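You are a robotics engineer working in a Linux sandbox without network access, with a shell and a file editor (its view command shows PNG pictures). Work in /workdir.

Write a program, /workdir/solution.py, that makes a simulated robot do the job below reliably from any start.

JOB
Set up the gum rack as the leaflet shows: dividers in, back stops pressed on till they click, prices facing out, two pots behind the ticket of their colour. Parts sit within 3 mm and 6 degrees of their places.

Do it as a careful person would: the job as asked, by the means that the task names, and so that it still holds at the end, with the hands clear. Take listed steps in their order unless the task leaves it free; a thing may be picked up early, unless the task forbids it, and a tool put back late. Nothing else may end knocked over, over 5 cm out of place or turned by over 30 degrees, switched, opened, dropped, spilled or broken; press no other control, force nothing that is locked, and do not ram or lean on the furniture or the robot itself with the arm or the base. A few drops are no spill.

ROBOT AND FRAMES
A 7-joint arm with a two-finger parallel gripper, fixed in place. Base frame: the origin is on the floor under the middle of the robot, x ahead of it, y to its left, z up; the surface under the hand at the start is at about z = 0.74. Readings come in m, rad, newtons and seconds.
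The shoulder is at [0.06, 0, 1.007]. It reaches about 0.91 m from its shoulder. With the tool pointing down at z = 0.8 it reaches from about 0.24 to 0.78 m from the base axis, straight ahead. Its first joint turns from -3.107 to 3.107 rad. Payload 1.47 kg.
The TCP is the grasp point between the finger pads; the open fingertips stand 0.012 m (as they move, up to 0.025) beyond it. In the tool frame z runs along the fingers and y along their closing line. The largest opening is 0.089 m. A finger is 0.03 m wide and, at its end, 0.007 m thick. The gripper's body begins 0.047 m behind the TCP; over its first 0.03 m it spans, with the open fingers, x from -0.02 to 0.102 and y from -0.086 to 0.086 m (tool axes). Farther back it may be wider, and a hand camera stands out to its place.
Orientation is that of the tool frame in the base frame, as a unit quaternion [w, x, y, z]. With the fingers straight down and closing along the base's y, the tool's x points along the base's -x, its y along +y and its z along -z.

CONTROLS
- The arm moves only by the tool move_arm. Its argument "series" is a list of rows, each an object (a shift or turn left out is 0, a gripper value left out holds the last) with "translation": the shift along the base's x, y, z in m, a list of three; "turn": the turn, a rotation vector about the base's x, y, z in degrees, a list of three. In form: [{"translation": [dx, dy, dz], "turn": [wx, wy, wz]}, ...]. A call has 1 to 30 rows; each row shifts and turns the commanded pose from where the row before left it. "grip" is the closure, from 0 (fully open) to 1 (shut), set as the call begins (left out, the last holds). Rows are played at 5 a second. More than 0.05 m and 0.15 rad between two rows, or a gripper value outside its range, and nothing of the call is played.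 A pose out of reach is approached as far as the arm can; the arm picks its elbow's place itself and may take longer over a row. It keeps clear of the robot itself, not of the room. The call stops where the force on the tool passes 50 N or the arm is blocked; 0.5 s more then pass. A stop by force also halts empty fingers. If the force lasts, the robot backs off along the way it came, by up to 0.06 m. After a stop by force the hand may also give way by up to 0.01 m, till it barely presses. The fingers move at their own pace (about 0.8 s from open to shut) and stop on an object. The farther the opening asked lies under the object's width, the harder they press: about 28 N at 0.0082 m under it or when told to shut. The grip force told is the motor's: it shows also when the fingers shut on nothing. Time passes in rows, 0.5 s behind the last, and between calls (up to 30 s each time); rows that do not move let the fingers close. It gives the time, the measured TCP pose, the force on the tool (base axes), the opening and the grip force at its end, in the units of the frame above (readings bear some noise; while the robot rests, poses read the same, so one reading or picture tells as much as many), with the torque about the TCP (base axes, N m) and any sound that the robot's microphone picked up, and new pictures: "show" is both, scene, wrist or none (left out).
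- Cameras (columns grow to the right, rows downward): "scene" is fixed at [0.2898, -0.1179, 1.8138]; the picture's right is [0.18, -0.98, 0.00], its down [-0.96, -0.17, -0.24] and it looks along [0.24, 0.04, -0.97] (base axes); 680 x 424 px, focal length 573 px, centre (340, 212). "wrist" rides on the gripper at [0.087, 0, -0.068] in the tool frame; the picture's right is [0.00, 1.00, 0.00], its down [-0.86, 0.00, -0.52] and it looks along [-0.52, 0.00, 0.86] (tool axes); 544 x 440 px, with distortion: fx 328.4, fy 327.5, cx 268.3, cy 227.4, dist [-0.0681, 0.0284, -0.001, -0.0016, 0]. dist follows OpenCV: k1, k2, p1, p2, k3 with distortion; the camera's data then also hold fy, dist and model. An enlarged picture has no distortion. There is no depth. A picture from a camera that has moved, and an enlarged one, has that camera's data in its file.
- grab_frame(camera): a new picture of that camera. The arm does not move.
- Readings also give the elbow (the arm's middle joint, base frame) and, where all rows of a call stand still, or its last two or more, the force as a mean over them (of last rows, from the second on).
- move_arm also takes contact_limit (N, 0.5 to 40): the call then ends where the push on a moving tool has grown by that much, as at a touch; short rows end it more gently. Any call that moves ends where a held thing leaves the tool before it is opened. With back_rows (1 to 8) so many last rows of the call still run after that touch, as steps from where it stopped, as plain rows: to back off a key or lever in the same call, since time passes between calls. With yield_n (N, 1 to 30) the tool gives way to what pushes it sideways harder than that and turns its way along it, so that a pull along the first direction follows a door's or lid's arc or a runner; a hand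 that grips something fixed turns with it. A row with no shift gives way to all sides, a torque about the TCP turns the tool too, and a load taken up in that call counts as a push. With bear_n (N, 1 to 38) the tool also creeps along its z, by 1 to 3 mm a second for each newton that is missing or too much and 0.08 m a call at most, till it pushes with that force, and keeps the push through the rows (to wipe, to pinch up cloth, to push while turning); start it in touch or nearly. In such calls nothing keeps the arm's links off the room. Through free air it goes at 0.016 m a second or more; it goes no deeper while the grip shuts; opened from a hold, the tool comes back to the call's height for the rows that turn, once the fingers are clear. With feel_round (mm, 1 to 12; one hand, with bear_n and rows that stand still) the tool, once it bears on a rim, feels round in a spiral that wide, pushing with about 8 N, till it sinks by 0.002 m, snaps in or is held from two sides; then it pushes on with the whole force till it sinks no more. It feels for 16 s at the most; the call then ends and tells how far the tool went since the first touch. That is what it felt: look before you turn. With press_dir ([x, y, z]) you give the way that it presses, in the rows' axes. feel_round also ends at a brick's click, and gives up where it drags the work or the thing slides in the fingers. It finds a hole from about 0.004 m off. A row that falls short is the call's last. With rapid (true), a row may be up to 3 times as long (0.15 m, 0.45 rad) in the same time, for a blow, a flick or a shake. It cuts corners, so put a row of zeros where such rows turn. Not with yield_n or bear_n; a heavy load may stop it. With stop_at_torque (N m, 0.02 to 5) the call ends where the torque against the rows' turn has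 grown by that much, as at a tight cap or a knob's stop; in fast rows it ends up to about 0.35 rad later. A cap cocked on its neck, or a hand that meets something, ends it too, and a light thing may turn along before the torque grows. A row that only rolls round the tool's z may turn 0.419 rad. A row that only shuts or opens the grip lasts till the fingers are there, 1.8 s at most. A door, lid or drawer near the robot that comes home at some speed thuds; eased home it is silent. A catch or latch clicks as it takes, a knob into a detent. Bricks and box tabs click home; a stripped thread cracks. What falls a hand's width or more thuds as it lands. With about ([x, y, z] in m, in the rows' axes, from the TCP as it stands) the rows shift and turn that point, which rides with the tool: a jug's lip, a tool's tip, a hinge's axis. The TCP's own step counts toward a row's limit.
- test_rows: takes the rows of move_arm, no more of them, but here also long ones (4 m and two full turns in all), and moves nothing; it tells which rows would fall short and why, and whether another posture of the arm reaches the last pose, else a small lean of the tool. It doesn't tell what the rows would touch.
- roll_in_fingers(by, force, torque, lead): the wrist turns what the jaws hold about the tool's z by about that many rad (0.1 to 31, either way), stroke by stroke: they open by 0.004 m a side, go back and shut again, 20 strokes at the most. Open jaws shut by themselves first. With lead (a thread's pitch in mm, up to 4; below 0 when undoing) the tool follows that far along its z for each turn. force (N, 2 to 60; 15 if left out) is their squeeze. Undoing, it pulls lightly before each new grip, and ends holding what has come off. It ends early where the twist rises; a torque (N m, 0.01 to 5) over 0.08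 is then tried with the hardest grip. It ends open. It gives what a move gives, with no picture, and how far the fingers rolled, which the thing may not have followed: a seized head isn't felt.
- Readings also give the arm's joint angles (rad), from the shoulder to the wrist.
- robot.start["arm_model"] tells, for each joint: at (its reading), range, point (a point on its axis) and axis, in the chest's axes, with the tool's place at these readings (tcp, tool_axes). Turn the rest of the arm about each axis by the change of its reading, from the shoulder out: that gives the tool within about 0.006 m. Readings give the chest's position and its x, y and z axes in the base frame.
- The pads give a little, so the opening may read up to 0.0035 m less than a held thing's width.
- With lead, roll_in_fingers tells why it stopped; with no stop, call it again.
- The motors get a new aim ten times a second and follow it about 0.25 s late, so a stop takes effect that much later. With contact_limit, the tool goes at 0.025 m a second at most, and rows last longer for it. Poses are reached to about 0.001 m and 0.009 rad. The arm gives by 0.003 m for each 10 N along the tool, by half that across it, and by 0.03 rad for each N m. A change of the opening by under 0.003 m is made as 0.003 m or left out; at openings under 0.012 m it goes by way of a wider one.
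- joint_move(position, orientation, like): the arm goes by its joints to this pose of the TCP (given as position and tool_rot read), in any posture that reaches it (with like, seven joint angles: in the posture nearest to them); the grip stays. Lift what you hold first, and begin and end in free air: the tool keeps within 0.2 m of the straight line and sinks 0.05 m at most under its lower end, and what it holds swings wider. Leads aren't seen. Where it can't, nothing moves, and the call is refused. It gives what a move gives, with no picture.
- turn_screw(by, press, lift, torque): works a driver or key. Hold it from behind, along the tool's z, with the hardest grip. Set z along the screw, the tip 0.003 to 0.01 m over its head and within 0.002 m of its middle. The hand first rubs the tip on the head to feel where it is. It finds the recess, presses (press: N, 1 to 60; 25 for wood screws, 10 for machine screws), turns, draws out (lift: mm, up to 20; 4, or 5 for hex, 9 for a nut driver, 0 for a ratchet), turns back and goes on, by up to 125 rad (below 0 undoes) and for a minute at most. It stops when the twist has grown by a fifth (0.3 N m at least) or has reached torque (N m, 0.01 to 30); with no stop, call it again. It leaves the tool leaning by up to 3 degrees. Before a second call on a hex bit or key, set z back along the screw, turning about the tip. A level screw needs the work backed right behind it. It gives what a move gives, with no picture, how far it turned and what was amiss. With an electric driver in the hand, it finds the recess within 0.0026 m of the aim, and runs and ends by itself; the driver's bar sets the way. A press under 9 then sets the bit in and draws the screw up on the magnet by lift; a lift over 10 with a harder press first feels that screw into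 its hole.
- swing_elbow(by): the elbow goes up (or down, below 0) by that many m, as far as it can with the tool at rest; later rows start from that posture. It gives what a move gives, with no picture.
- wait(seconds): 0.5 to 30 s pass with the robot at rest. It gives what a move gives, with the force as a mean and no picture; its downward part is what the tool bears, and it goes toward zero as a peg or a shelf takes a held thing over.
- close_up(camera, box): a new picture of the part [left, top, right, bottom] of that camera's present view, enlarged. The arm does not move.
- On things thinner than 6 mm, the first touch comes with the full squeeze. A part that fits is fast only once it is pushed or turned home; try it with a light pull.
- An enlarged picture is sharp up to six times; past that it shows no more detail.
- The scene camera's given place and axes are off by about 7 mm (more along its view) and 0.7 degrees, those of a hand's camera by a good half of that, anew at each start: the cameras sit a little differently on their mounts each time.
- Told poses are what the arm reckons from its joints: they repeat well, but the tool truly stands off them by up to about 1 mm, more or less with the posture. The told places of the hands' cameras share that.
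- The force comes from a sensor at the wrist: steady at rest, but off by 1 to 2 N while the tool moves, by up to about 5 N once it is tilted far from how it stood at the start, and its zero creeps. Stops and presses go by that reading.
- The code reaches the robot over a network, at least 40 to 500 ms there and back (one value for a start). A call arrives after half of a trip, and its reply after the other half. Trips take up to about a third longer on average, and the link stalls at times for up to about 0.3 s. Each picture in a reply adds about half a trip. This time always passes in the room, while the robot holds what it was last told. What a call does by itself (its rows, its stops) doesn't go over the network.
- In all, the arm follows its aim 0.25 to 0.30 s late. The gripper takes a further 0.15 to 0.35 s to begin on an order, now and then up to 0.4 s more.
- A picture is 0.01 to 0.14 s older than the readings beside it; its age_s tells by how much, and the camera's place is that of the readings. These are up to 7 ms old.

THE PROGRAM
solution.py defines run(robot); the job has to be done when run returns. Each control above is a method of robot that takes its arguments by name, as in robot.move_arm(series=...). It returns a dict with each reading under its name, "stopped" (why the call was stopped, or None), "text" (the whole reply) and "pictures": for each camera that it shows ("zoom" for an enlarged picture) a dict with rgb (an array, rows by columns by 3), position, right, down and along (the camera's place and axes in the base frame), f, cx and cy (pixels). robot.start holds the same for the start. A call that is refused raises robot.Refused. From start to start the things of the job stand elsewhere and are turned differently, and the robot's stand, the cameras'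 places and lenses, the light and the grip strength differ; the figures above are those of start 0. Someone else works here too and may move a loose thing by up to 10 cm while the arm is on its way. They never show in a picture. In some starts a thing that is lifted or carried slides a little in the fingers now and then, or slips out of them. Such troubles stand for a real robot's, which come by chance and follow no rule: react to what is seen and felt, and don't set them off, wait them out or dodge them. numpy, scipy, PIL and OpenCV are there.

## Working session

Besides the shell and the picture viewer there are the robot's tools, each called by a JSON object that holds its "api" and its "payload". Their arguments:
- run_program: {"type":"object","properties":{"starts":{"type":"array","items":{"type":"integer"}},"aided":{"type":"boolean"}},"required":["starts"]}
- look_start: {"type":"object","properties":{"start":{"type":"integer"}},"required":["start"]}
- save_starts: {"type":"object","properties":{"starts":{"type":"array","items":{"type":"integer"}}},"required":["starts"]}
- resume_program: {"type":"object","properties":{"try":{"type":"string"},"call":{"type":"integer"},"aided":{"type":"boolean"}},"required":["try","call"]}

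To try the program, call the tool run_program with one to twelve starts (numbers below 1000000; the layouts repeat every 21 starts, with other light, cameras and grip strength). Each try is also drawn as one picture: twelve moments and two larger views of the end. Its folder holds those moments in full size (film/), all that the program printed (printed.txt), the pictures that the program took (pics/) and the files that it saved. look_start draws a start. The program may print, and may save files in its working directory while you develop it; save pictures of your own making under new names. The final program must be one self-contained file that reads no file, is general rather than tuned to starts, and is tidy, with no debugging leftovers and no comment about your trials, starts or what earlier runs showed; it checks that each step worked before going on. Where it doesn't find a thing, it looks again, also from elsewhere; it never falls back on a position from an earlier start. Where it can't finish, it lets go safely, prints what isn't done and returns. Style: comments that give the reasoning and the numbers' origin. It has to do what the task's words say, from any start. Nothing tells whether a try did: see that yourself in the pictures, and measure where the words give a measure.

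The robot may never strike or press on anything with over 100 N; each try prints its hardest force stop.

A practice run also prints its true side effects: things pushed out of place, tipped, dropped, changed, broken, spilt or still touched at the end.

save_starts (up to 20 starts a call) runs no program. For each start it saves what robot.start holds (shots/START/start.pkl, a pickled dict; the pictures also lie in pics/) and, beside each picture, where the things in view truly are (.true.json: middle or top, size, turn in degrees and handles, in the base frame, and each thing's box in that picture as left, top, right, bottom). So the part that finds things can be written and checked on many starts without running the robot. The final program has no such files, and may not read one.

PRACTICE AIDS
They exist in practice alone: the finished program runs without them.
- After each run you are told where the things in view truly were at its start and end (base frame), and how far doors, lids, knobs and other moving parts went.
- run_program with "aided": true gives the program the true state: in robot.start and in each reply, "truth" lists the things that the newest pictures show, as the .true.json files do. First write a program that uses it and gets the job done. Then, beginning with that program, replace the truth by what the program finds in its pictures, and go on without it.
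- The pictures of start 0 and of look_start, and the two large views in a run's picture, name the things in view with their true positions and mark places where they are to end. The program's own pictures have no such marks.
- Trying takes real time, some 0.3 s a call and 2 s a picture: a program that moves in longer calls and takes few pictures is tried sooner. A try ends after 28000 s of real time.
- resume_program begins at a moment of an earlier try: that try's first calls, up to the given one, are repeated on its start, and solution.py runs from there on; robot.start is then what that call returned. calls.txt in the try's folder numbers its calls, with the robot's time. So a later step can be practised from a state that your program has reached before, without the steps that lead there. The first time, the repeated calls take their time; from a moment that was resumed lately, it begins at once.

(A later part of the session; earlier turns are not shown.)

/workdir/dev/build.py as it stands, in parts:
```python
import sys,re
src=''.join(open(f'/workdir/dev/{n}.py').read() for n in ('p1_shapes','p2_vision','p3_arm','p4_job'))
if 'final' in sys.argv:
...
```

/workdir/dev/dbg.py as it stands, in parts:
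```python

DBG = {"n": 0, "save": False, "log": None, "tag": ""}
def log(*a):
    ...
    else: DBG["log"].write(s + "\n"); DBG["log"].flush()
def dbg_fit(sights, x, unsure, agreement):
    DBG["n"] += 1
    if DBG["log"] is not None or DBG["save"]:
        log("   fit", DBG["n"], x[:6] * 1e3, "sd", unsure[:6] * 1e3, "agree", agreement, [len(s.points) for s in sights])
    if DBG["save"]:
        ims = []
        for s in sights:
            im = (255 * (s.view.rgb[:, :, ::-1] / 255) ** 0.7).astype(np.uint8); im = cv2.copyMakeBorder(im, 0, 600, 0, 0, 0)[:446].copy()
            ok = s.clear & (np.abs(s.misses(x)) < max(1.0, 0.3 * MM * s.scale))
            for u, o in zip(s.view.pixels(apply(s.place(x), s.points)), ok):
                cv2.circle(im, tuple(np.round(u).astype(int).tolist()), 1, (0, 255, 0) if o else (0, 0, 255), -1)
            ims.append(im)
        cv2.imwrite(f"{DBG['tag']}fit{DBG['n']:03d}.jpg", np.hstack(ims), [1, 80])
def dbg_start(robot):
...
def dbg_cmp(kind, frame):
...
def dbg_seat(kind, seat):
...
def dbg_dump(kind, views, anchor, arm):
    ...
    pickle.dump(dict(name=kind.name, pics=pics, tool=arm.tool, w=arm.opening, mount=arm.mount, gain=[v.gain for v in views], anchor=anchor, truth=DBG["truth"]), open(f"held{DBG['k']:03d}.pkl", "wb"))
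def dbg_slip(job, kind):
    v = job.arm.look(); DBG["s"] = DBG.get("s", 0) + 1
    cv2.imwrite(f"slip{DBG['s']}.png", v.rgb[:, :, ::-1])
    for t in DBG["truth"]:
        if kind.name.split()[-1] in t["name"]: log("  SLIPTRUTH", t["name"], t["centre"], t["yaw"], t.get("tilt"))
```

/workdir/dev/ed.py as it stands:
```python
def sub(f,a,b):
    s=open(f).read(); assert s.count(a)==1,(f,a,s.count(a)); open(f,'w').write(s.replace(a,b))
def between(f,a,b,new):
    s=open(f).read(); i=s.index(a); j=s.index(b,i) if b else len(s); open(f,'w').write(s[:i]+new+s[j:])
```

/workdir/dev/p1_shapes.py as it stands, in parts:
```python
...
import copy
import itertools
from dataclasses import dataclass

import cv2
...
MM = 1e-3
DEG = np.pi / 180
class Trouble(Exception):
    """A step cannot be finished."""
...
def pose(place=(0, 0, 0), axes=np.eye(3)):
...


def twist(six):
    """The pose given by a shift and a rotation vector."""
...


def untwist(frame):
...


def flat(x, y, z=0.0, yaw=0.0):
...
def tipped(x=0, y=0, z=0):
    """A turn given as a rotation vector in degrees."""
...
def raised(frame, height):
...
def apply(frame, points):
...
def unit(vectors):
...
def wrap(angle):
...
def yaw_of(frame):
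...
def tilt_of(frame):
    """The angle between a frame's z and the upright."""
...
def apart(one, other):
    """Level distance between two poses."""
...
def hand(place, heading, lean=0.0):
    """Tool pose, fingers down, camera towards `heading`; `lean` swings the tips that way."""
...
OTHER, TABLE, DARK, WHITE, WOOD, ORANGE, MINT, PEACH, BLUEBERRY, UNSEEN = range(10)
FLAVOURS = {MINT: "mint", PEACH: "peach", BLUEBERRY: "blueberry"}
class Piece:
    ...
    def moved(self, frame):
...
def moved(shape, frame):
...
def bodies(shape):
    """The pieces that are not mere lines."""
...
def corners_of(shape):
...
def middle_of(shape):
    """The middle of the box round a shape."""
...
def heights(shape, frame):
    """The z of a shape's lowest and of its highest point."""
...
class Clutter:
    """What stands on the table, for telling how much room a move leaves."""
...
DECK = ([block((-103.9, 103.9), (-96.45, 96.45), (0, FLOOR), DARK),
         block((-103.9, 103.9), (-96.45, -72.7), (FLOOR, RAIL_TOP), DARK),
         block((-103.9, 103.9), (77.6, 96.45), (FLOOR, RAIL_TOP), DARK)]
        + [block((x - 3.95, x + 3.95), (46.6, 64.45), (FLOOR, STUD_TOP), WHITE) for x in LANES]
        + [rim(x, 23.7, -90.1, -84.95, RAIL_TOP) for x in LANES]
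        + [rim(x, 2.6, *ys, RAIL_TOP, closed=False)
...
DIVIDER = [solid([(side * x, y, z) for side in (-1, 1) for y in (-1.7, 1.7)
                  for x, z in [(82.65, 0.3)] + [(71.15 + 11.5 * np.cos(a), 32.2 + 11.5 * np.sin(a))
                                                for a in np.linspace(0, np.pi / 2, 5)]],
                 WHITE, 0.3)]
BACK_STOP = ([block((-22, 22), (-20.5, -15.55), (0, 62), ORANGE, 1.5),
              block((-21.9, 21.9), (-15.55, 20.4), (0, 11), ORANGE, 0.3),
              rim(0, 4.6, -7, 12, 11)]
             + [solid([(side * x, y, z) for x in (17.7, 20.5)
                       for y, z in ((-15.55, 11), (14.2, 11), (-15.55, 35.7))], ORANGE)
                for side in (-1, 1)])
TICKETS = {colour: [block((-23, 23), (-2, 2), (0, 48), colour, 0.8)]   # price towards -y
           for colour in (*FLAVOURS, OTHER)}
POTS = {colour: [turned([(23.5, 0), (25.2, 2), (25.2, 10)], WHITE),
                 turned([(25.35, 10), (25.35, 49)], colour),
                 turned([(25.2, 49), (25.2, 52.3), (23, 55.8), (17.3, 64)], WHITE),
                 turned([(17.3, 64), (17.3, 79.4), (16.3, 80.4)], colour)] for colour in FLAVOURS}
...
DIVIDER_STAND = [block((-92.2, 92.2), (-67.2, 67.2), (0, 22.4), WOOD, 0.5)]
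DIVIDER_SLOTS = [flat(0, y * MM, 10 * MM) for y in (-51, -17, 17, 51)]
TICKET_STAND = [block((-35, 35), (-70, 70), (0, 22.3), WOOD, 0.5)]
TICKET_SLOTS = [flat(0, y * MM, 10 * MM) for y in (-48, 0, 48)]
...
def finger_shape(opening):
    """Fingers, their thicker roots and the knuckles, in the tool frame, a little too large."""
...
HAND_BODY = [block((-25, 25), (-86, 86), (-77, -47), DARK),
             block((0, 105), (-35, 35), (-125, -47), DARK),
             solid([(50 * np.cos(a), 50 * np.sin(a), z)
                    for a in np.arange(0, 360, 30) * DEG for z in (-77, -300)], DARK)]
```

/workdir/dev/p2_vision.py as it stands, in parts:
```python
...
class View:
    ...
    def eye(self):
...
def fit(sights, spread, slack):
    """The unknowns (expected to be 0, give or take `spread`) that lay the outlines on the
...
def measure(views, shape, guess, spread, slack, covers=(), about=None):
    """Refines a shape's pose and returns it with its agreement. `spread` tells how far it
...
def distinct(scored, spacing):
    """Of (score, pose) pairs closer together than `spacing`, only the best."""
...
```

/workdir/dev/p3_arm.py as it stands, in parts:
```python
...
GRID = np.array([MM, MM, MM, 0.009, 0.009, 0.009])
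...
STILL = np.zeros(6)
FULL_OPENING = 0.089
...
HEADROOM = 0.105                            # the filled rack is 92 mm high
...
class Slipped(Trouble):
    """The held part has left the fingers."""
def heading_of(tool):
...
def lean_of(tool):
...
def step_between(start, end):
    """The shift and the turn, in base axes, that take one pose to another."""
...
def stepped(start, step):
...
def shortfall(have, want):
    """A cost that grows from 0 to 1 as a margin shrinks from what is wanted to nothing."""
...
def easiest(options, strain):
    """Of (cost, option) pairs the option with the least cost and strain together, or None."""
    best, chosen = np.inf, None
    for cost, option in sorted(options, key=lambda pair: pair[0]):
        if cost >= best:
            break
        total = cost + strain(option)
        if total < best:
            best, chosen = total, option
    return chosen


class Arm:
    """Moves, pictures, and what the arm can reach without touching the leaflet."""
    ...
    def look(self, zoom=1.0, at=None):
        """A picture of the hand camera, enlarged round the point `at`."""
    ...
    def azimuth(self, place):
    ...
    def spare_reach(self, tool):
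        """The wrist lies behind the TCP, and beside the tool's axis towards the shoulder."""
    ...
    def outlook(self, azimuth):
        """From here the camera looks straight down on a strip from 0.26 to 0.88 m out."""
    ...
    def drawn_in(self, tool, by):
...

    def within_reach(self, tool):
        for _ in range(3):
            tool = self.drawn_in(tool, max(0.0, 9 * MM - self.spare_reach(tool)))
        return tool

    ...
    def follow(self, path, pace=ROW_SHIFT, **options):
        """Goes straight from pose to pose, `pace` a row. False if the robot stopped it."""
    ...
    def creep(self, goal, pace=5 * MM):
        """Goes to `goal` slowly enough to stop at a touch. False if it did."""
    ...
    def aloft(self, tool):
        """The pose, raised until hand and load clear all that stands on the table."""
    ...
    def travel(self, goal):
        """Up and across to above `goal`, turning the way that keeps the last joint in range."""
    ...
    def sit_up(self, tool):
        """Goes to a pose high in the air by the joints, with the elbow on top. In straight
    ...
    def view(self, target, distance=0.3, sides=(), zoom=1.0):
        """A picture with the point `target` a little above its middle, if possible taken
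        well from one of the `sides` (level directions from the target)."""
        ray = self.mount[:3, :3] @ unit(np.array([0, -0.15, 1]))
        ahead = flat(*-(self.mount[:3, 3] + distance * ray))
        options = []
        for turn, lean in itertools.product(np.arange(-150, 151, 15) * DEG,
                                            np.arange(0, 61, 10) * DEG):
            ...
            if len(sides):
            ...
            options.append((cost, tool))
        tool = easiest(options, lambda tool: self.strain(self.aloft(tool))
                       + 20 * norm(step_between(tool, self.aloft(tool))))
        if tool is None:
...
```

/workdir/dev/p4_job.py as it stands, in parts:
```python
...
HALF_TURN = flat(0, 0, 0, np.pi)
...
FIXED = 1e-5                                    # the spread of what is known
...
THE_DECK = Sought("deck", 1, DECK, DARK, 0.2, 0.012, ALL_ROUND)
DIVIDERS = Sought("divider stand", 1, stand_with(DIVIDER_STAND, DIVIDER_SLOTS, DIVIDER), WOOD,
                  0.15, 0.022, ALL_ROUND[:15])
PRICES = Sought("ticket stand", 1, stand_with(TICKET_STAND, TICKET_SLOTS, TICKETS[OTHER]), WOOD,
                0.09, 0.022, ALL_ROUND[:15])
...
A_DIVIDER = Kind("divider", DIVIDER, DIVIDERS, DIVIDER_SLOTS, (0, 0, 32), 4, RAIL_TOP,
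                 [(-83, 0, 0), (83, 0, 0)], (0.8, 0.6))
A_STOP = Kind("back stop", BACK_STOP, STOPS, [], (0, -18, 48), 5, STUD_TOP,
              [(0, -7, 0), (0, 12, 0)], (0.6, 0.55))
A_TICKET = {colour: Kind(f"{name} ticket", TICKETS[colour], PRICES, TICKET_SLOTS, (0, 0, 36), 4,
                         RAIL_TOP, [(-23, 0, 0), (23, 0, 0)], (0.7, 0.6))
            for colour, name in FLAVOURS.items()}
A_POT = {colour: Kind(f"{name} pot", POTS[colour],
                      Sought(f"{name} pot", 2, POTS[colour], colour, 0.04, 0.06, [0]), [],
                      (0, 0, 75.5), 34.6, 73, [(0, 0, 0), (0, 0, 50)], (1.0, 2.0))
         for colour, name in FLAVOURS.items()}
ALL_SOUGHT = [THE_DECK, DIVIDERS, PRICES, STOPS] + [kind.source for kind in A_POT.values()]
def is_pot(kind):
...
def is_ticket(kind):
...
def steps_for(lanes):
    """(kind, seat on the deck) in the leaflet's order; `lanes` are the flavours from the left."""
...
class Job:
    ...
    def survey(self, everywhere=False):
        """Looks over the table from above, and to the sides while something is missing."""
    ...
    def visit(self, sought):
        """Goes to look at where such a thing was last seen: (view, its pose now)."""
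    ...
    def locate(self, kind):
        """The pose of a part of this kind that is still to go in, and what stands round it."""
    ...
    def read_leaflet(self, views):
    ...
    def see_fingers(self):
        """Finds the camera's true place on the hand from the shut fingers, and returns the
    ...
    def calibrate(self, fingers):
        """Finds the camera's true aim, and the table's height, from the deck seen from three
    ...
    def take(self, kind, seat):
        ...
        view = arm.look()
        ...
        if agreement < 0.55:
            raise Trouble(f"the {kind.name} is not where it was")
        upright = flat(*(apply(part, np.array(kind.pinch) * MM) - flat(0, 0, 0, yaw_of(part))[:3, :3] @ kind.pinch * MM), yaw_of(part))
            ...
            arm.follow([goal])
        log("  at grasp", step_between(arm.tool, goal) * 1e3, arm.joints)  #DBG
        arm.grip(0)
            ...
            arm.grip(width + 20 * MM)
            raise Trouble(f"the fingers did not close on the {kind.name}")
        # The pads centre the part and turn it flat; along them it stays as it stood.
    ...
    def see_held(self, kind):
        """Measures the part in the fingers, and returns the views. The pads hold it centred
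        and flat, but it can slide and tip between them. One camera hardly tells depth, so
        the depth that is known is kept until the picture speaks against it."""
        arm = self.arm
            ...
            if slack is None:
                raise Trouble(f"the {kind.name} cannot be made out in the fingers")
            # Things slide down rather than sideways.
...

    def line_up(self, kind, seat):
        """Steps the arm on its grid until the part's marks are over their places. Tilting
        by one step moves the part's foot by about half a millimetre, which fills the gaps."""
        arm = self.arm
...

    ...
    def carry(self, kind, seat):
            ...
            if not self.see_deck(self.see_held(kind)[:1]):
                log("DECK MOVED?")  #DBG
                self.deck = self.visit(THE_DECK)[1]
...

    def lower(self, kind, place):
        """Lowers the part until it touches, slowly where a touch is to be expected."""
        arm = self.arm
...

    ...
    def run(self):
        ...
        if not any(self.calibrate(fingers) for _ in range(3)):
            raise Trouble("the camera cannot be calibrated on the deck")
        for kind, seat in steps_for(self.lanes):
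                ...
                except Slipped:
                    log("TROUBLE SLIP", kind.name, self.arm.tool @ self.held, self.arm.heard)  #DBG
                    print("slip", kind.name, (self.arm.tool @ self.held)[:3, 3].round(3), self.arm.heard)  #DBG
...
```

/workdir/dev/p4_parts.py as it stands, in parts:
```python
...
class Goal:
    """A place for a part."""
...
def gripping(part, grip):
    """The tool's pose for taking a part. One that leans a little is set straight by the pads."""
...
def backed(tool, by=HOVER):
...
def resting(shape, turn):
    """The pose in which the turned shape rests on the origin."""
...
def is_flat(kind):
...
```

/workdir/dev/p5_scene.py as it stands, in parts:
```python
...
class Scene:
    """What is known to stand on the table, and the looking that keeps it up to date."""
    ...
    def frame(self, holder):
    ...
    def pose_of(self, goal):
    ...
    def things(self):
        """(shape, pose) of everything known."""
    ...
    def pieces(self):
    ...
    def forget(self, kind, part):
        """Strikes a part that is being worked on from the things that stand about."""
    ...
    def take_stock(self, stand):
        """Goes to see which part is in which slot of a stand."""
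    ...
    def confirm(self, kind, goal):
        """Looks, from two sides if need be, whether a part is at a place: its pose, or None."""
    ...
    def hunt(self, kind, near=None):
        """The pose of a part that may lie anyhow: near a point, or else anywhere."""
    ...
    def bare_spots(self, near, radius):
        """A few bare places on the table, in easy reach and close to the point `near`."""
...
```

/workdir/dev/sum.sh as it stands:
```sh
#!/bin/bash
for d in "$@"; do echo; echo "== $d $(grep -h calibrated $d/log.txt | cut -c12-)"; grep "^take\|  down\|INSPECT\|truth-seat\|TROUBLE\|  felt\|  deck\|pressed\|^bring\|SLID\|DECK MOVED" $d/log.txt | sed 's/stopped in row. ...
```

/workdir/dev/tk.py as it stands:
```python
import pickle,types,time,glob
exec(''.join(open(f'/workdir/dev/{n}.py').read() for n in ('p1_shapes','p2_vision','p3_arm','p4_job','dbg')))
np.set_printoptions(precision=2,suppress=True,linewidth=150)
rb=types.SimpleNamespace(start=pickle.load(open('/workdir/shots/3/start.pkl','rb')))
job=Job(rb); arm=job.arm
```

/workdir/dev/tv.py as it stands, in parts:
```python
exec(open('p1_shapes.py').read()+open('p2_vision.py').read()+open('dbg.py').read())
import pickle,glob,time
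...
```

```bash
cd /workdir/dev && cat > p6_job.py <<'EOF'


# ---------------------------------------------------------------- planning a move

MOST_LEAN = 76 * DEG            # beyond this the wrist comes down on the table


@dataclass(eq=False)
class Pick:
    """A grip on a part that stands or lies at a pose."""
    part: np.ndarray
    grip: Grip
    cost: float = 0.0


@functools.cache
def hand_shape(opening):
    return finger_shape(opening) + HAND_BODY


def lean_cost(tool):
    """Upright is best; leaning, the camera had better be on the high side."""
    lean = lean_of(tool)
    return lean + lean ** 2 + 0.2 * (tool[2, 0] < -0.02)


class Planner:
    """Chooses how to grip a part, and where to take it with that grip."""

    def __init__(self, scene, kind, part):
        self.scene, self.arm, self.kind, self.part = scene, scene.arm, kind, part
        self.clutter, self.itself = Clutter(scene.pieces()), Clutter(bodies(kind.shape))
        self.pick_strain = functools.cache(self.pick_strain)

    def strain(self, tool, grip):
        """Like Arm.strain, for gripping or letting go here, with the way in and out."""
        arm, load = self.arm, moved(self.kind.shape, inv(grip.tool))
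        shut, wide = hand_shape(grip.width + 2 * MM), hand_shape(grip.width + WIDER)
        if heights(shut, tool)[0] < arm.level + (-1.5 if grip.by_tips else 1) * MM:
            return np.inf
        total = arm.strain(tool, load)
        if total < np.inf:
            total += 0.3 * arm.strain(backed(tool), [])
        if total == np.inf:
            return total
        way = [backed(tool, HOVER * k / 3) for k in range(4)]
        way += [raised(backed(tool), k * 0.025) for k in (1, 2, 3)]
        # The hand's shape is drawn about 1.5 mm too large.
        room = 1.5 * MM + min([self.clutter.room(shut, tool)]
                              + [self.clutter.room(wide, each) for each in way])
        return total + 2 * shortfall(room, 5 * MM) if room > 0 else np.inf

    def pick_strain(self, pick):
        grip = pick.grip
        if any(self.itself.room(hand_shape(grip.width + extra), grip.tool) < 0
               for extra in (2 * MM, WIDER)):
            return np.inf
        return self.strain(gripping(pick.part, grip), grip)

    def picks(self):
        """The grips that come from above, with the jaws not too far from level."""
        found = []
        for twin, grip in itertools.product(self.kind.twins, self.kind.grips):
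            tool = self.part @ twin @ grip.tool
            if lean_of(tool) < MOST_LEAN and abs(tool[2, 1]) < 0.75:
                turn = wrap(heading_of(tool) - self.arm.azimuth(tool[:3, 3]))
                cost = lean_cost(tool) * (1 + 3 * grip.by_tips) + 6 * abs(grip.roll) + 0.05 * abs(turn)
                found.append(Pick(self.part @ twin, grip, cost))
        return found

    def straight_in(self, goal):
        """The easiest pick with which the part can go to its goal, or None."""
        place = self.scene.pose_of(goal)
        at_goal = functools.cache(lambda grip: self.strain(place @ grip.tool, grip))

        def strain(pick):
            first = self.pick_strain(pick)
            return first if first == np.inf else first + at_goal(pick.grip)

        cost, pick = easiest([(pick.cost + lean_cost(pick.grip.tool), pick)
                              for pick in self.picks() if pick.grip.seats], strain)
        log("  direct", cost)  #DBG
        return pick

    def rests(self):
        """(cost, goals) for each attitude in which the part may be set down and gripped anew.
        Upright is best. What cannot be stood up at once goes on end into the dividers' stand,
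        or as it lies on to open ground."""
        scene, kind = self.scene, self.kind
        size = norm(corners_of(kind.shape) - middle_of(kind.shape), axis=1).max()
        table = [(None, spot @ tipped(z=yaw)) for spot in scene.bare_spots(self.part[:3, 3], size + 0.012)
                 for yaw in range(0, 360, 30)]
        rests = [(3 * is_flat(kind), np.eye(4), table), (6, pose(axes=self.part[:3, :3]), table)]
        if is_flat(kind):
            scene.take_stock(DIVIDERS)
            scene.forget(kind, self.part)
            self.clutter = Clutter(scene.pieces())
            slots = [(DIVIDERS, slot @ turn) for slot in DIVIDER_SLOTS for turn in (np.eye(4), HALF_TURN)
                     if all(apart(slot, full) > 0.015 for _, full in scene.inside[DIVIDERS])]
            rests += [(1.5 * bool(angle), tipped(y=angle), slots) for angle in (0, -90, 90)]
        else:
            # Let go from such a tilt, half of what topples them, they rock back on to their feet.
            tilt = 10 if is_pot(kind) else 20
            rests += [(0.6, tipped(*turn), table)
                      for turn in ((tilt, 0), (-tilt, 0), (0, tilt), (0, -tilt))]
        return [(cost, [Goal(holder, seat, resting(kind.shape, turn), STAND_FIT) for holder, seat in places])
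                for cost, turn, places in rests if places]

    def best_goal(self, grip, goals):
        """(cost, goal) of the best of these places to leave the part with this grip."""
        options = []
        for goal in goals:
            place = self.scene.pose_of(goal)
            out, top = place[:2, 3] - self.arm.shoulder[:2], place[:2, 2]
            if apart(place, self.part) > 0.015 or np.abs(place - self.part)[:3, 2].max() > 0.3:
                # The next grip will come from the part's top, which had better face the robot.
                options.append((0.5 * apart(place, self.part) + 10 * max(0.0, norm(out) - 0.66)
                                + 0.8 * (top @ unit(out) + norm(top)), goal))
        return easiest(options, lambda goal: self.strain(self.scene.pose_of(goal) @ grip.tool, grip))

    def by_way_of_rest(self, held=None):
        """(pick, goal) for setting the part down in a better way; `held` if it is in hand."""
        rests = self.rests()
        best_goal = functools.cache(lambda grip, rest: self.best_goal(grip, rests[rest][1]))
        options = [(pick.cost + cost + lean_cost(goals[0].rest @ pick.grip.tool), (pick, rest))
                   for pick in ([held] if held else self.picks())
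                   for rest, (cost, goals) in enumerate(rests)
                   if lean_of(goals[0].rest @ pick.grip.tool) < MOST_LEAN]

        def strain(option):
            pick, rest = option
            first = 0.0 if held else self.pick_strain(pick)
            return first if first == np.inf else first + best_goal(pick.grip, rest)[0]

        cost, option = easiest(options, strain)
        log("  by rest", cost, len(options), option and option[1])  #DBG
        if option is None:
            raise Trouble(f"there is no way to move the {self.kind.name}")
        return option[0], best_goal(option[0].grip, option[1])[1]


# ---------------------------------------------------------------- the job

class Job:
    """Takes the parts and puts them in, one by one."""

    def __init__(self, robot):
        self.arm = Arm(robot)
        self.scene = Scene(self.arm)
        self.kind = None            # of the part that is being worked on
        self.traces = []            # goals at which it may be, the likeliest first
        self.last = None            # its last known pose, once it has been handled
        self.grip = None            # while it is held
        self.held = None            # its pose in the tool frame, as last measured ...
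        self.anchor = None          # ... and as the pads hold it, by all that is known

    def hold(self, held):
        self.held, self.arm.load = held, moved(self.kind.shape, held)

    # ---- taking a part

    def approach(self, tool):
        if not self.arm.creep(tool):
            self.arm.follow([backed(self.arm.tool, 0.02)])
            raise Trouble("the hand met something on its way down")

    def take(self, pick):
        arm, kind, grip = self.arm, self.kind, pick.grip
        log("take", kind.name, pick.part, "grip", grip.tool, grip.width * 1e3, grip.roll / DEG, "lean", lean_of(pick.part @ grip.tool) / DEG)  #DBG
        arm.grip(grip.width + WIDER)
        hover = backed(gripping(pick.part, grip))
        arm.travel(hover)
        self.approach(hover)
        foot = (*apply(pick.part, grip.pinch)[:2], heights(kind.shape, pick.part)[0])
        spread = (2 * MM, 2 * MM, 0.4 * MM, 0.03 if is_flat(kind) else 0.003, 0.003, 0.05)
        part, agreement = measure([arm.look()], kind.shape, pick.part, spread, 4 * MM,
                                  self.scene.pieces(), about=hand(foot, heading_of(hover)))
        log("  hover", part, untwist(inv(pick.part) @ part) * 1e3, agreement)  #DBG
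        dbg_cmp(kind, part)  #DBG
        if agreement < 0.55:
            raise Trouble(f"the {kind.name} is not where it was")
        goal = gripping(part, grip)
        arm.follow([backed(goal)])
        self.approach(goal)
        if np.abs(step_between(arm.tool, goal) / GRID).max() > 0.7:
            arm.follow([goal])
        log("  at grasp", step_between(arm.tool, goal) * 1e3, arm.joints)  #DBG
        if np.abs(step_between(arm.tool, goal) / GRID).max() > 3:
            raise Trouble(f"the hand does not get to the {kind.name}")
        self.traces, self.last = [Goal(None, flat(*foot), pose(-np.array(foot)) @ part)], part
        arm.grip(0)
        log("  gripped", arm.opening * 1e3)  #DBG
        if not -4 * MM < arm.opening - grip.width < 2.5 * MM or arm.opening < 2 * MM:
            self.let_go(grip.width + WIDER)
            raise Trouble(f"the fingers did not close on the {kind.name}")
        # The pads centre the part and turn it flat; along them it stays as it stood.
        pads = pose(apply(inv(grip.tool), grip.pinch))
        off = untwist(inv(pads) @ inv(arm.tool) @ part @ grip.tool @ pads)
        self.grip, arm.load_width = grip, grip.width
        self.anchor = pads @ twist(off * (1, 0, 1, 0, 1, 0)) @ inv(pads) @ inv(grip.tool)
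        self.hold(self.anchor)
        arm.follow([arm.within_reach(raised(arm.tool, 0.02), 2 * MM)], 8 * MM)
        arm.headroom = HEADROOM
        log("  lifted", arm.opening * 1e3, arm.stopped)  #DBG

    def let_go(self, opening=None):
        arm = self.arm
        self.grip, arm.load = None, []
        arm.grip(arm.opening + WIDER if opening is None else opening)
        arm.follow([backed(arm.tool)], 0.012)
        arm.follow([arm.aloft(arm.tool)])
        arm.grip(FULL_OPENING)

    # ---- putting it in

    def foot(self, goal):
        """The frame at the held part's foot, which is to meet the goal's seat."""
        return self.arm.tool @ self.held @ inv(goal.rest)

    def seat(self, goal):
        return self.scene.frame(goal.holder) @ goal.seat

    def height(self, goal):
        return self.foot(goal)[2, 3] - self.seat(goal)[2, 3]

    def over(self, goal, height):
        """The tool's pose with the part this high over its goal."""
        return raised(self.scene.pose_of(goal), height) @ inv(self.held)

    def see_held(self, goal):
        """Measures the part in the fingers, and returns the views. The pads hold it centred
        and flat, but it can slide and tip between them. One camera hardly tells depth, so
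        the depth that is known is kept until the picture speaks against it."""
        arm, kind = self.arm, self.kind
        views = [arm.look(), arm.look(3, apply(self.foot(goal), (0, 0, 0.02)) + 0.025 * arm.tool[:3, 0])]
        for view in views:
            view.in_hand = finger_shape(arm.opening)
        dbg_dump(kind, views, self.anchor, arm)  #DBG
        for slack in (3 * MM, 7 * MM, 14 * MM, None):
            start = arm.tool @ self.anchor
            about = hand(apply(start, self.grip.pinch), heading_of(arm.tool))
            part, agreement = measure(views, kind.shape, start, (MM, 0.3 * MM, 0.4 * MM, 0.002, 0.006, 0.005),
                                      2 * MM, about=about)
            shift = np.abs(untwist(inv(about) @ part @ inv(start) @ about))
            log("  held", untwist(inv(about) @ part @ inv(start) @ about) * 1e3, agreement)  #DBG
            dbg_cmp(kind, part)  #DBG
            if agreement > 0.6 and (slack is None or (shift[::2] < (1.5 * MM, 1.5 * MM, 0.025)).all()):
                break
            if slack is None:
                arm.play([STILL])       # the opening tells whether it is still there
                raise Trouble(f"the {kind.name} cannot be made out in the fingers")
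            # Things slide down rather than sideways.
            part, agreement = measure(views, kind.shape, start, (MM, FIXED, 6 * MM, FIXED, 0.06, FIXED),
                                      slack, about=about)
            log("  SLID", untwist(inv(about) @ part @ inv(start) @ about) * 1e3, agreement)  #DBG
            if agreement > 0.6:
                self.anchor = inv(arm.tool) @ part
        self.hold(inv(arm.tool) @ part)
        for view in views:
            view.in_hand += arm.load
        return views

    def carry(self, goal):
        """Carries the part high over its goal, following the holder if that has been moved."""
        for _ in range(4):
            before = self.seat(goal)
            self.arm.travel(self.over(goal, 0))
            if not self.scene.see(goal.holder, self.see_held(goal)[:1]):
                log("DECK MOVED?")  #DBG
                self.scene.visit(goal.holder)
            elif apart(before, self.seat(goal)) < 5 * MM:
                return
        raise Trouble(f"the {goal.holder.name} cannot be made out under the hand")

    def line_up(self, goal, seat):
        """Steps the arm on its grid until the part's marks are over their places. Tilting
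        by one step moves the part's foot by about half a millimetre, which fills the gaps."""
        arm, play = self.arm, np.array(goal.fit.play) * MM
        marks = np.array(goal.fit.marks) * MM
        marks = np.vstack([marks, marks + (0, 0, 12 * MM)])
        near = np.insert(list(itertools.product((-1, 0, 1), repeat=5)), 2, 0, axis=1)
        for _ in range(8):
            exact = step_between(arm.tool, seat @ goal.rest @ inv(self.held)) * (1, 1, 0, 1, 1, 1)
            steps = np.vstack([STILL, (np.round(exact / GRID) + near) * GRID])
            points = apply(self.foot(goal), marks)
            after = points + steps[:, None, :3] + np.cross(steps[:, None, 3:], points - arm.tool[:3, 3])
            miss = np.abs(apply(inv(seat), after) - marks)[..., :2] / play
            costs = miss.max(axis=(1, 2)) + 5 * norm(steps[:, 3:] - exact[3:], axis=1)
            log("  line", costs[0], costs.min(), steps[costs.argmin()] / GRID)  #DBG
            if costs[0] < max(0.45, costs.min() + 0.1):
                return
            arm.follow([stepped(arm.tool, steps[costs.argmin()])])

    def lower(self, goal, depth):
        """Lowers the part until it touches, slowly where a touch is to be expected."""
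        for height, pace in ((depth - 3 * MM, 1.5 * MM), (4 * MM, 4 * MM), (-8 * MM, 1.5 * MM)):
            if not self.arm.creep(raised(self.arm.tool, height - self.height(goal)), pace):
                break
        log("  down", self.height(goal) * 1e3, self.arm.stopped, untwist(inv(self.seat(goal)) @ self.foot(goal)) * 1e3)  #DBG

    def press(self, goal):
        """Presses a back stop on, no harder than it takes to make it click."""
        for force in (12, 20, 29, 38):
            self.arm.play([STILL] * 5, bear_n=force, press_dir=[0, 0, -1])
            log("  pressed", self.height(goal) * 1e3, force, self.arm.sounds)  #DBG
            if self.clicked():
                return

    def clicked(self):
        return "snap" in self.arm.sounds or "click" in self.arm.sounds

    def insert(self, goal):
        """Puts the part into the deck or a stand; where it catches, tries a little aside."""
        arm, depth = self.arm, goal.fit.depth * MM
        self.carry(goal)
        for attempt, aside in enumerate(np.array([0, 0, 0.9, -0.9, 0]) * MM):
            free = arm.creep(self.over(goal, depth + 4 * MM))
            if not self.scene.see(goal.holder, self.see_held(goal), 0.4):
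                self.carry(goal)
                continue
            if not free or self.height(goal) < depth + 2 * MM:
                continue
            self.line_up(goal, self.seat(goal) @ flat(0, aside))
            self.lower(goal, depth)
            caught = self.height(goal) - depth
            if caught > -4 * MM and not is_pot(self.kind):
                if caught < 6 * MM:     # it stands on the rim, which tells how deep it is held
                    self.anchor = inv(arm.tool) @ raised(arm.tool @ self.held, -caught)
                    self.hold(self.anchor)
                if attempt == 0:
                    continue
                arm.play([STILL] * 5, bear_n=8, feel_round=3, press_dir=[0, 0, -1])
                log("  felt", self.height(goal) * 1e3, arm.stopped, untwist(inv(self.seat(goal)) @ self.foot(goal)) * 1e3)  #DBG
            if self.kind is A_STOP and self.height(goal) < depth - 2 * MM:
                self.press(goal)
            if self.clicked() if self.kind is A_STOP else self.height(goal) < 8 * MM:
                return
        raise Trouble(f"the {self.kind.name} does not go in")

    def put(self, goal):
        arm = self.arm
        log("put", goal.holder and goal.holder.name, self.scene.pose_of(goal), "lean", lean_of(self.over(goal, 0)) / DEG)  #DBG
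        self.traces = [goal] + self.traces[-1:]
        if goal.holder is None:
            arm.travel(self.over(goal, 0))
            if not arm.creep(self.over(goal, 0.02)):
                raise Trouble("the table is not bare there")
            self.lower(goal, 0.012)
        else:
            self.insert(goal)
        self.traces, self.last = [goal], arm.tool @ self.held
        arm.headroom = max(HEADROOM, heights(self.kind.shape, self.last)[1] - arm.level + 0.012)
        self.let_go()

    def set_aside(self):
        """Frees the hand by setting the held part down at a safe place."""
        part, grip = self.arm.tool @ self.held, replace(self.grip, tool=inv(self.held))
        self.put(Planner(self.scene, self.kind, part).by_way_of_rest(Pick(part, grip))[1])

    def note_slip(self):
        """A part that falls at a place where it was meant to be may well have landed there.
        It may also stand higher than anything else, up to a divider's length."""
        self.last = self.arm.tool @ self.held
        log("TROUBLE SLIP", self.kind.name, self.last, self.arm.sounds)  #DBG
        print("slip", self.kind.name, self.last[:3, 3].round(3), self.arm.sounds)  #DBG
        self.traces = [goal for goal in self.traces if apart(self.scene.pose_of(goal), self.last) < 0.03]
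        self.arm.headroom = 0.18
        self.let_go()

    # ---- a step

    def find(self):
        """The pose of the part that is being worked on, or else of a fresh one."""
        scene, kind, part = self.scene, self.kind, None
        if self.last is None:
            with contextlib.suppress(Trouble):
                goal = scene.locate(kind)
                part = scene.pose_of(goal)
                scene.forget(kind, part)
                part = scene.confirm(kind, goal) if is_ticket(kind) else part
        for goal in self.traces:
            part = scene.confirm(kind, goal) if part is None else part
        if part is None:
            part = scene.hunt(kind, None if self.last is None else self.last[:3, 3])
            log("FOUND", kind.name, part)  #DBG
            dbg_cmp(kind, part)  #DBG
            self.traces, self.last = [], part
        scene.forget(kind, part)
        self.arm.headroom = max(HEADROOM, heights(kind.shape, part)[1] - self.arm.level + 0.012)
        return part

    def is_seated(self, part, goal):
        """The job allows 3 mm and 6 degrees; 0.6 mm is left for the error of measuring."""
        marks = np.array(goal.fit.marks) * MM
        miss = min(norm(apply(part @ twin, marks) - apply(self.seat(goal), marks), axis=1).max()
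                   for twin in self.kind.twins)
        log("  seated?", miss * 1e3, tilt_of(part) / DEG)  #DBG
        return miss < 2.4 * MM and tilt_of(part) < 6 * DEG

    def fit_part(self, kind, goal, check=False):
        """Works on one part until it is seen in its place. With `check` it should be there."""
        arm, scene, reason = self.arm, self.scene, "it does not stay in its place"
        self.kind, self.traces, self.last, arm.sounds = kind, [], None, ""
        if check:
            self.traces, self.last = [goal], scene.pose_of(goal)
            scene.forget(kind, self.last)
        for _ in range(14):
            try:
                if self.grip:
                    self.set_aside()
                part = self.find()
                if self.clicked() if kind is A_STOP else self.is_seated(part, goal):
                    scene.inside[THE_DECK].append((kind.shape, inv(scene.frame(THE_DECK)) @ part))
                    log("DONE", kind.name, untwist(inv(self.seat(goal)) @ part) * 1e3)  #DBG
                    dbg_seat(kind, goal.seat)  #DBG
                    return
                planner = Planner(scene, kind, part)
                pick, target = planner.straight_in(goal), goal
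                if pick is None:
                    pick, target = planner.by_way_of_rest()
                self.take(pick)
                dbg_drop(self, goal)  #DBG
                self.put(target)
            except Slipped:
                self.note_slip()
            except (Trouble, arm.robot.Refused) as trouble:
                log("TROUBLE", trouble)  #DBG
                reason = trouble
        raise Trouble(reason)

    def get_ready(self):
        """Calibrates the camera, finds everything, and returns the leaflet's steps."""
        arm, scene = self.arm, self.scene
        arm.sit_up(arm.outlook(arm.azimuth(arm.tool[:3, 3])))
        fingers = scene.see_fingers()
        lanes = scene.read_leaflet(scene.survey())
        if not any(scene.calibrate(fingers) for _ in range(3)):
            raise Trouble("the camera cannot be calibrated on the deck")
        return steps_for(lanes)

    def give_up(self):
        """Leaves the hand empty and clear of everything."""
        arm = self.arm
        for _ in range(2):
            with contextlib.suppress(Trouble, arm.robot.Refused):
                if self.grip:
                    self.set_aside()
        if self.grip:
            with contextlib.suppress(Slipped):
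                arm.creep(raised(arm.tool, arm.level - heights(self.kind.shape, arm.tool @ self.held)[0]))
            self.let_go()
        arm.follow([arm.aloft(arm.tool)])


def run(robot):
    dbg_start(robot)  #DBG
    job, to_do = Job(robot), None
    try:
        steps = job.get_ready()
        # What merely stands in the deck can be nudged by later parts, so it is checked again.
        to_do = [(kind, goal, False) for kind, goal in steps]
        to_do += [(kind, goal, True) for kind, goal in steps if is_ticket(kind) or is_pot(kind)]
        while to_do:
            job.fit_part(*to_do[0])
            del to_do[0]
        print("The rack is set up.")
    except (Trouble, robot.Refused) as trouble:
        job.give_up()
        names = [kind.name for kind, _, check in to_do or () if check == to_do[0][2]]
        print(f"Not done: {', '.join(names) or 'the whole rack'} ({trouble}).")
EOF
python3 - <<'EOF'
from ed import *
sub('p1_shapes.py','import itertools\nfrom dataclasses import dataclass\n','import functools\nimport itertools\nfrom dataclasses import dataclass, replace\n')
sub('p3_arm.py','''    """Of (cost, option) pairs the option with the least cost and strain together, or None."""''','''    """Of (cost, option) pairs the least sum of cost and strain, and the option that has it."""''')
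sub('p3_arm.py','    return chosen\n','    return best, chosen\n')
sub('p3_arm.py','''        tool = easiest(options, lambda tool: self.strain(self.aloft(tool))
                       + 20''','''        _, tool = easiest(options, lambda tool: self.strain(self.aloft(tool))
                          + 20''')
sub('p3_arm.py','''    def within_reach(self, tool):
        for _ in range(3):
            tool = self.drawn_in(tool, max(0.0, 9 * MM - self.spare_reach(tool)))''','''    def within_reach(self, tool, spare=9 * MM):
        for _ in range(3):
            tool = self.drawn_in(tool, max(0.0, spare - self.spare_reach(tool)))''')
sub('build.py',"('p1_shapes','p2_vision','p3_arm','p4_job')","('p1_shapes','p2_vision','p3_arm','p4_parts','p5_scene','p6_job')")
sub('tk.py',"('p1_shapes','p2_vision','p3_arm','p4_job','dbg')","('p1_shapes','p2_vision','p3_arm','p4_parts','p5_scene','p6_job','dbg')")
sub('dbg.py','def dbg_fit(sights, x, unsure, agreement):','def dbg_fit(sights, x, agreement):')
sub('dbg.py','''x[:6] * 1e3, "sd", unsure[:6] * 1e3, "agree"''','''x[:6] * 1e3, "agree"''')
between('dbg.py','def dbg_slip',None,'''def dbg_stray(scene, kind, centre, known, views):
    import pickle
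    DBG["s"] = DBG.get("s", 0) + 1
    pics = [dict(v.picture, rgb=cv2.imencode(".png", v.picture["rgb"])[1]) for v in views]
    shapes = [DECK, DIVIDER, BACK_STOP, DIVIDER_STAND, TICKET_STAND, *TICKETS.values(), *POTS.values()]
    index = lambda shape: [s is shape for s in shapes].index(True)
    pickle.dump(dict(name=kind.name, pics=pics, tools=[v.tool for v in views], w=scene.arm.opening, mount=scene.arm.mount, gain=[v.gain for v in views], centre=centre, level=scene.arm.level,
                     leaflet=scene.arm.leaflet, things=[(index(s), p) for s, p in scene.things()], truth=DBG["truth"]), open(f"stray{DBG['s']:03d}.pkl", "wb"))
    if views: cv2.imwrite(f"stray{DBG['s']:03d}.jpg", np.hstack([v.rgb[:, :, ::-1] for v in views]))
def dbg_drop(job, goal):
    """Forced drops for testing: DROPS maps the number of a take to how it is dropped."""
    DBG["takes"] = DBG.get("takes", 0) + 1
    key = job.kind.name.split()[-1]
    if key not in DROPS or DBG.setdefault("dropped", {}).get(key): return
    DBG["count" + key] = DBG.get("count" + key, 0) + 1
    rng = np.random.default_rng(int(abs(job.arm.tool[0, 3]) * 1e5) + DROPSEED)
    if rng.random() > 0.5 and DBG["count" + key] < 3: return
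    DBG["dropped"][key] = True
    arm = job.arm
    a, b = arm.aloft(arm.tool), arm.aloft(job.over(goal, 0))
    t = rng.uniform(*DROPS[key])
    mid = a.copy(); mid[:3, 3] = a[:3, 3] * (1 - t) + b[:3, 3] * t
    mid = arm.within_reach(mid)
    if DROPTILT: mid = pose(mid[:3, 3]) @ tipped(*rng.uniform(-DROPTILT, DROPTILT, 2)) @ pose(axes=mid[:3, :3])
    job.traces = [goal] + job.traces[-1:]
    arm.follow([a, arm.aloft(mid)])
    log("FORCED DROP", key, t, arm.tool)
    arm.load = []
    step = np.r_[unit(b[:3, 3] - a[:3, 3]) * 0.012, 0, 0, 0]
    arm.play([step] * 4, grip=float(1 - (arm.opening + 0.012) / FULL_OPENING))
    raise Slipped("forced")
''')
sub('dbg.py','DBG = {"n": 0','DROPS = {}\nDROPSEED = 0\nDROPTILT = 0\nDBG = {"n": 0')
EOF
git -C /workdir status >/dev/null 2>&1; mv p4_job.py old/p4_job_v2.py; python3 --version; cat > tplan.py <<'EOF'
exec(open('/workdir/dev/tk.py').read())
import json
print([ (k,len(v.grips)) for k,v in (('d',A_DIVIDER),('s',A_STOP),('t',A_TICKET[MINT]),('p',A_POT[MINT]))])
t=json.load(open(glob.glob('/workdir/shots/3/pics/*scene.true.json')[0]))
print(str(t)[:1500])
EOF
time python3 tplan.py
```

```text
Python 3.13.15
[('d', 756), ('s', 720), ('t', 1188), ('p', 288)]
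{'time_s': 0.0, 'things': [{'name': 'lane deck', 'centre': [0.536, 0.022, 0.752], 'size': [0.208, 0.193, 0.025], 'yaw': 171.0, 'tilt': 0, 'foot_top_z': [0.74, 0.765], 'box': [295, 211, 396, 319]}, {'name': 'lane divider', 'centre': [0.611, 0.273, 0.772], 'size': [0.004, 0.166, 0.044], 'yaw': -87.0, 'tilt': 0, 'foot_top_z': [0.75, 0.794], 'box': [212, 198, 225, 280]}, {'name': 'lane divider', 'centre': [0.613, 0.239, 0.772], 'size': [0.004, 0.166, 0.044], 'yaw': -87.0, 'tilt': 0, 'foot_top_z': [0.75, 0.794], 'box': [229, 195, 242, 277]}, {'name': 'lane divider', 'centre': [0.615, 0.205, 0.772], 'size': [0.004, 0.166, 0.044], 'yaw': -87.0, 'tilt': 0, 'foot_top_z': [0.75, 0.794], 'box': [246, 193, 259, 275]}, {'name': 'lane divider', 'centre': [0.616, 0.171, 0.772], 'size': [0.004, 0.166, 0.044], 'yaw': -87.0, 'tilt': 0, 'foot_top_z': [0.75, 0.794], 'box': [263, 190, 276, 272]}, {'name': 'mint price ticket', 'centre': [0.637, 0.374, 0.774], 'size': [0.046, 0.004, 0.048], 'yaw': -94.0, 'tilt': 0, 'foot_top_z': [0.75, 0.798], 'box': [152, 226, 181, 234]}, {'name': 'mint gum pot', 'centre': [0.641, -0.403, 0.78], 'size': [0.05, 0.05, 0.081], 'yaw': -22.0, 'tilt': 0, 'foot_top_z': [0.74, 0.821], 'box': [530, 175, 564, 207]}, {'name': 'mint gum pot', 'centre': [0.482, -0.14, 0.78], 'size': [0.05, 0.05, 0.081], 'yaw': -34.0, 'tilt': 0, 'foot_top_z': [0.74, 0.821], 'box': [418, 265, 448, 296]}, {'name': 'peach price ticket', 'centre': [0.685, 0.371, 0.774], 'size': [0.046, 0.004, 0.048
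real	0m0.829s
user	0m0.855s
sys	0m0.083s
```

```bash
cd /workdir/dev && cat > fake.py <<'EOF'
exec(open('/workdir/dev/tk.py').read())
import re,sys
def poses(line):
    return [twist(np.r_[np.array(a.split(),float)*MM,np.array(b.split(),float)*DEG]) for a,b in re.findall(r'<([^|>]*)\|([^>]*)>',line)]
def load(run):
    job=Job(rb); sc=job.scene
    L=open(run+'/log.txt').read().splitlines()
    for s in ALL_SOUGHT:
        line=next(l for l in L if l.startswith('survey '+s.name))
        sc.spots[s]=[flat(*p[:2,3],0.74,yaw_of(p)) for p in poses(line)[:s.count]]
    job.arm.leaflet=poses(next(l for l in L if l.startswith('leaflet')))[0]
    sc.inside[PRICES]=[(TICKETS[c],s) for c,s in zip(FLAVOURS,TICKET_SLOTS)]
    def bare(near,radius):
        pts=np.vstack([p.points for p in sc.pieces()])[::5,:2]
        out=[]
        for x in np.arange(0.3,0.7,0.02):
            for y in np.arange(-0.55,0.55,0.02):
                if abs(np.hypot(x-0.06,y)-0.485)<0.135 and norm(pts-(x,y),axis=1).min()>radius+0.01 and norm(near[:2]-(x,y))>radius+0.02 and x>0.28+radius*0.5: out.append((-norm(near[:2]-(x,y)),flat(x,y,0.74)))
        return [p for _,p in distinct(out,0.07)[:5]]
    sc.bare_spots=bare; sc.take_stock=lambda s:None
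    return job
quiet=lambda *a:None
def chain(job,kind,part,goal,verbose=False):
    sc=job.scene; out=[]
    for _ in range(5):
        t=time.time(); pl=Planner(sc,kind,part); pick,target=pl.straight_in(goal),goal
        if pick is None:
            try: pick,target=pl.by_way_of_rest()
            except Trouble: out.append('NOWAY'); return out
        place=sc.pose_of(target)
        a,b=pl.pick_strain(pick),pl.strain(place@pick.grip.tool,pick.grip)
        out.append('%s%.0f/%.0f%s[%.1f,%.1f]'%('' if target is goal else ('T' if target.holder is None else 'S')+'%.0f:'%(tilt_of(place)/DEG),lean_of(pick.part@pick.grip.tool)/DEG,lean_of(place@pick.grip.tool)/DEG,('p%s'%(pick.grip.pinch*1e3).round().astype(int)+'w%.0f'%(pick.grip.width*1e3)).replace(' ',',') if verbose else '',a,b)+(' %.0fs'%(time.time()-t) if time.time()-t>3 else ''))
        if target is goal: return out
        part=place
        if not is_flat(kind) and tilt_of(part)<25*DEG: part=flat(*part[:2,3],0.74,yaw_of(part))
    return out+['LOOP']
def fresh(job,kind):
    sc=job.scene
    if is_flat(kind): c=[sc.frame(kind.source)@p for s,p in sc.inside[kind.source] if s is kind.shape]
    else: c=sc.spots[kind.source]
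    part=min(c,key=lambda p:norm(p[:2,3])); sc.forget(kind,part); return part
EOF
cat > tplan.py <<'EOF'
exec(open('/workdir/dev/fake.py').read())
log=quiet
for run in sys.argv[1:]:
    job=load(run); t=time.time(); s=''
    for kind,goal in steps_for([MINT,PEACH,BLUEBERRY]):
        r=chain(job,kind,fresh(job,kind),goal)
        job.scene.inside[THE_DECK].append((kind.shape,goal.seat))
        s+=' '+kind.name.split()[-1][0]+':'+'>'.join(r).replace('0/0[0.0,0.0]','.')
    print(run[-2:],'%.0fs'%(time.time()-t),s,flush=True)
EOF
export OMP_NUM_THREADS=1 OPENBLAS_NUM_THREADS=1; ls -d ../runs/011* | xargs -P2 -n1 python3 tplan.py 2>&1 | cut -c1-600
```

```text
21 4s  d:. d:. d:. d:. s:. s:0/0[0.5,0.0] s:10/10[0.3,0.9] t:. t:. t:. p:. p:. p:. p:20/20[0.1,0.0] p:. p:.
22 8s  d:. d:. d:. d:. s:. s:0/0[0.4,0.0] s:T0:20/20[0.3,0.0]>. t:. t:. t:. p:. p:. p:. p:15/15[0.1,0.0] p:0/0[0.2,0.0] p:.
23 5s  d:. d:. d:. d:. s:. s:. s:10/10[0.6,0.0] t:. t:. t:. p:. p:. p:. p:20/20[0.0,0.3] p:. p:.
25 6s  d:. d:. d:. d:. s:. s:0/0[0.1,0.0] s:0/0[0.1,0.0] t:. t:. t:. p:. p:. p:. p:5/5[0.0,0.0] p:. p:.
24 10s  d:. d:. d:. d:. s:. s:5/5[0.1,0.0] s:T0:25/25[0.3,0.0] 3s>. t:0/0[0.2,0.0] t:. t:. p:. p:. p:. p:5/5[0.0,0.0] p:. p:.
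26 5s  d:. d:. d:. d:. s:. s:. s:T0:5/5[0.1,0.0]>. t:. t:. t:. p:. p:. p:. p:15/15[0.1,0.0] p:. p:.
27 6s  d:. d:. d:. d:. s:. s:. s:T0:25/25[0.1,0.0]>0/0[0.5,0.0] t:. t:. t:. p:. p:. p:. p:20/20[0.2,0.0] p:. p:.
28 5s  d:. d:. d:. d:. s:. s:. s:0/0[0.3,0.0] t:. t:. t:. p:. p:. p:. p:20/20[0.2,0.0] p:. p:10/10[0.0,0.0]
29 4s  d:. d:. d:. d:. s:. s:. s:5/5[0.6,0.0] t:. t:. t:. p:. p:. p:. p:15/15[0.0,0.0] p:. p:.
30 6s  d:. d:. d:. d:0/0[0.0,0.1] s:0/0[0.9,0.0] s:0/0[1.2,0.0] s:T0:20/20[0.1,0.0]>. t:5/5[0.1,0.0] t:. t:0/0[0.0,0.2] p:. p:. p:. p:. p:. p:5/5[0.0,0.0]
31 4s  d:. d:. d:. d:. s:. s:. s:5/5[0.5,0.0] t:. t:. t:. p:. p:. p:. p:10/10[0.0,0.0] p:5/5[0.0,0.0] p:.
t6 6s  d:. d:. d:. d:. s:. s:. s:T0:25/25[0.1,0.0]>0/0[0.5,0.0] t:. t:. t:. p:. p:. p:. p:20/20[0.1,0.0] p:. p:.
```

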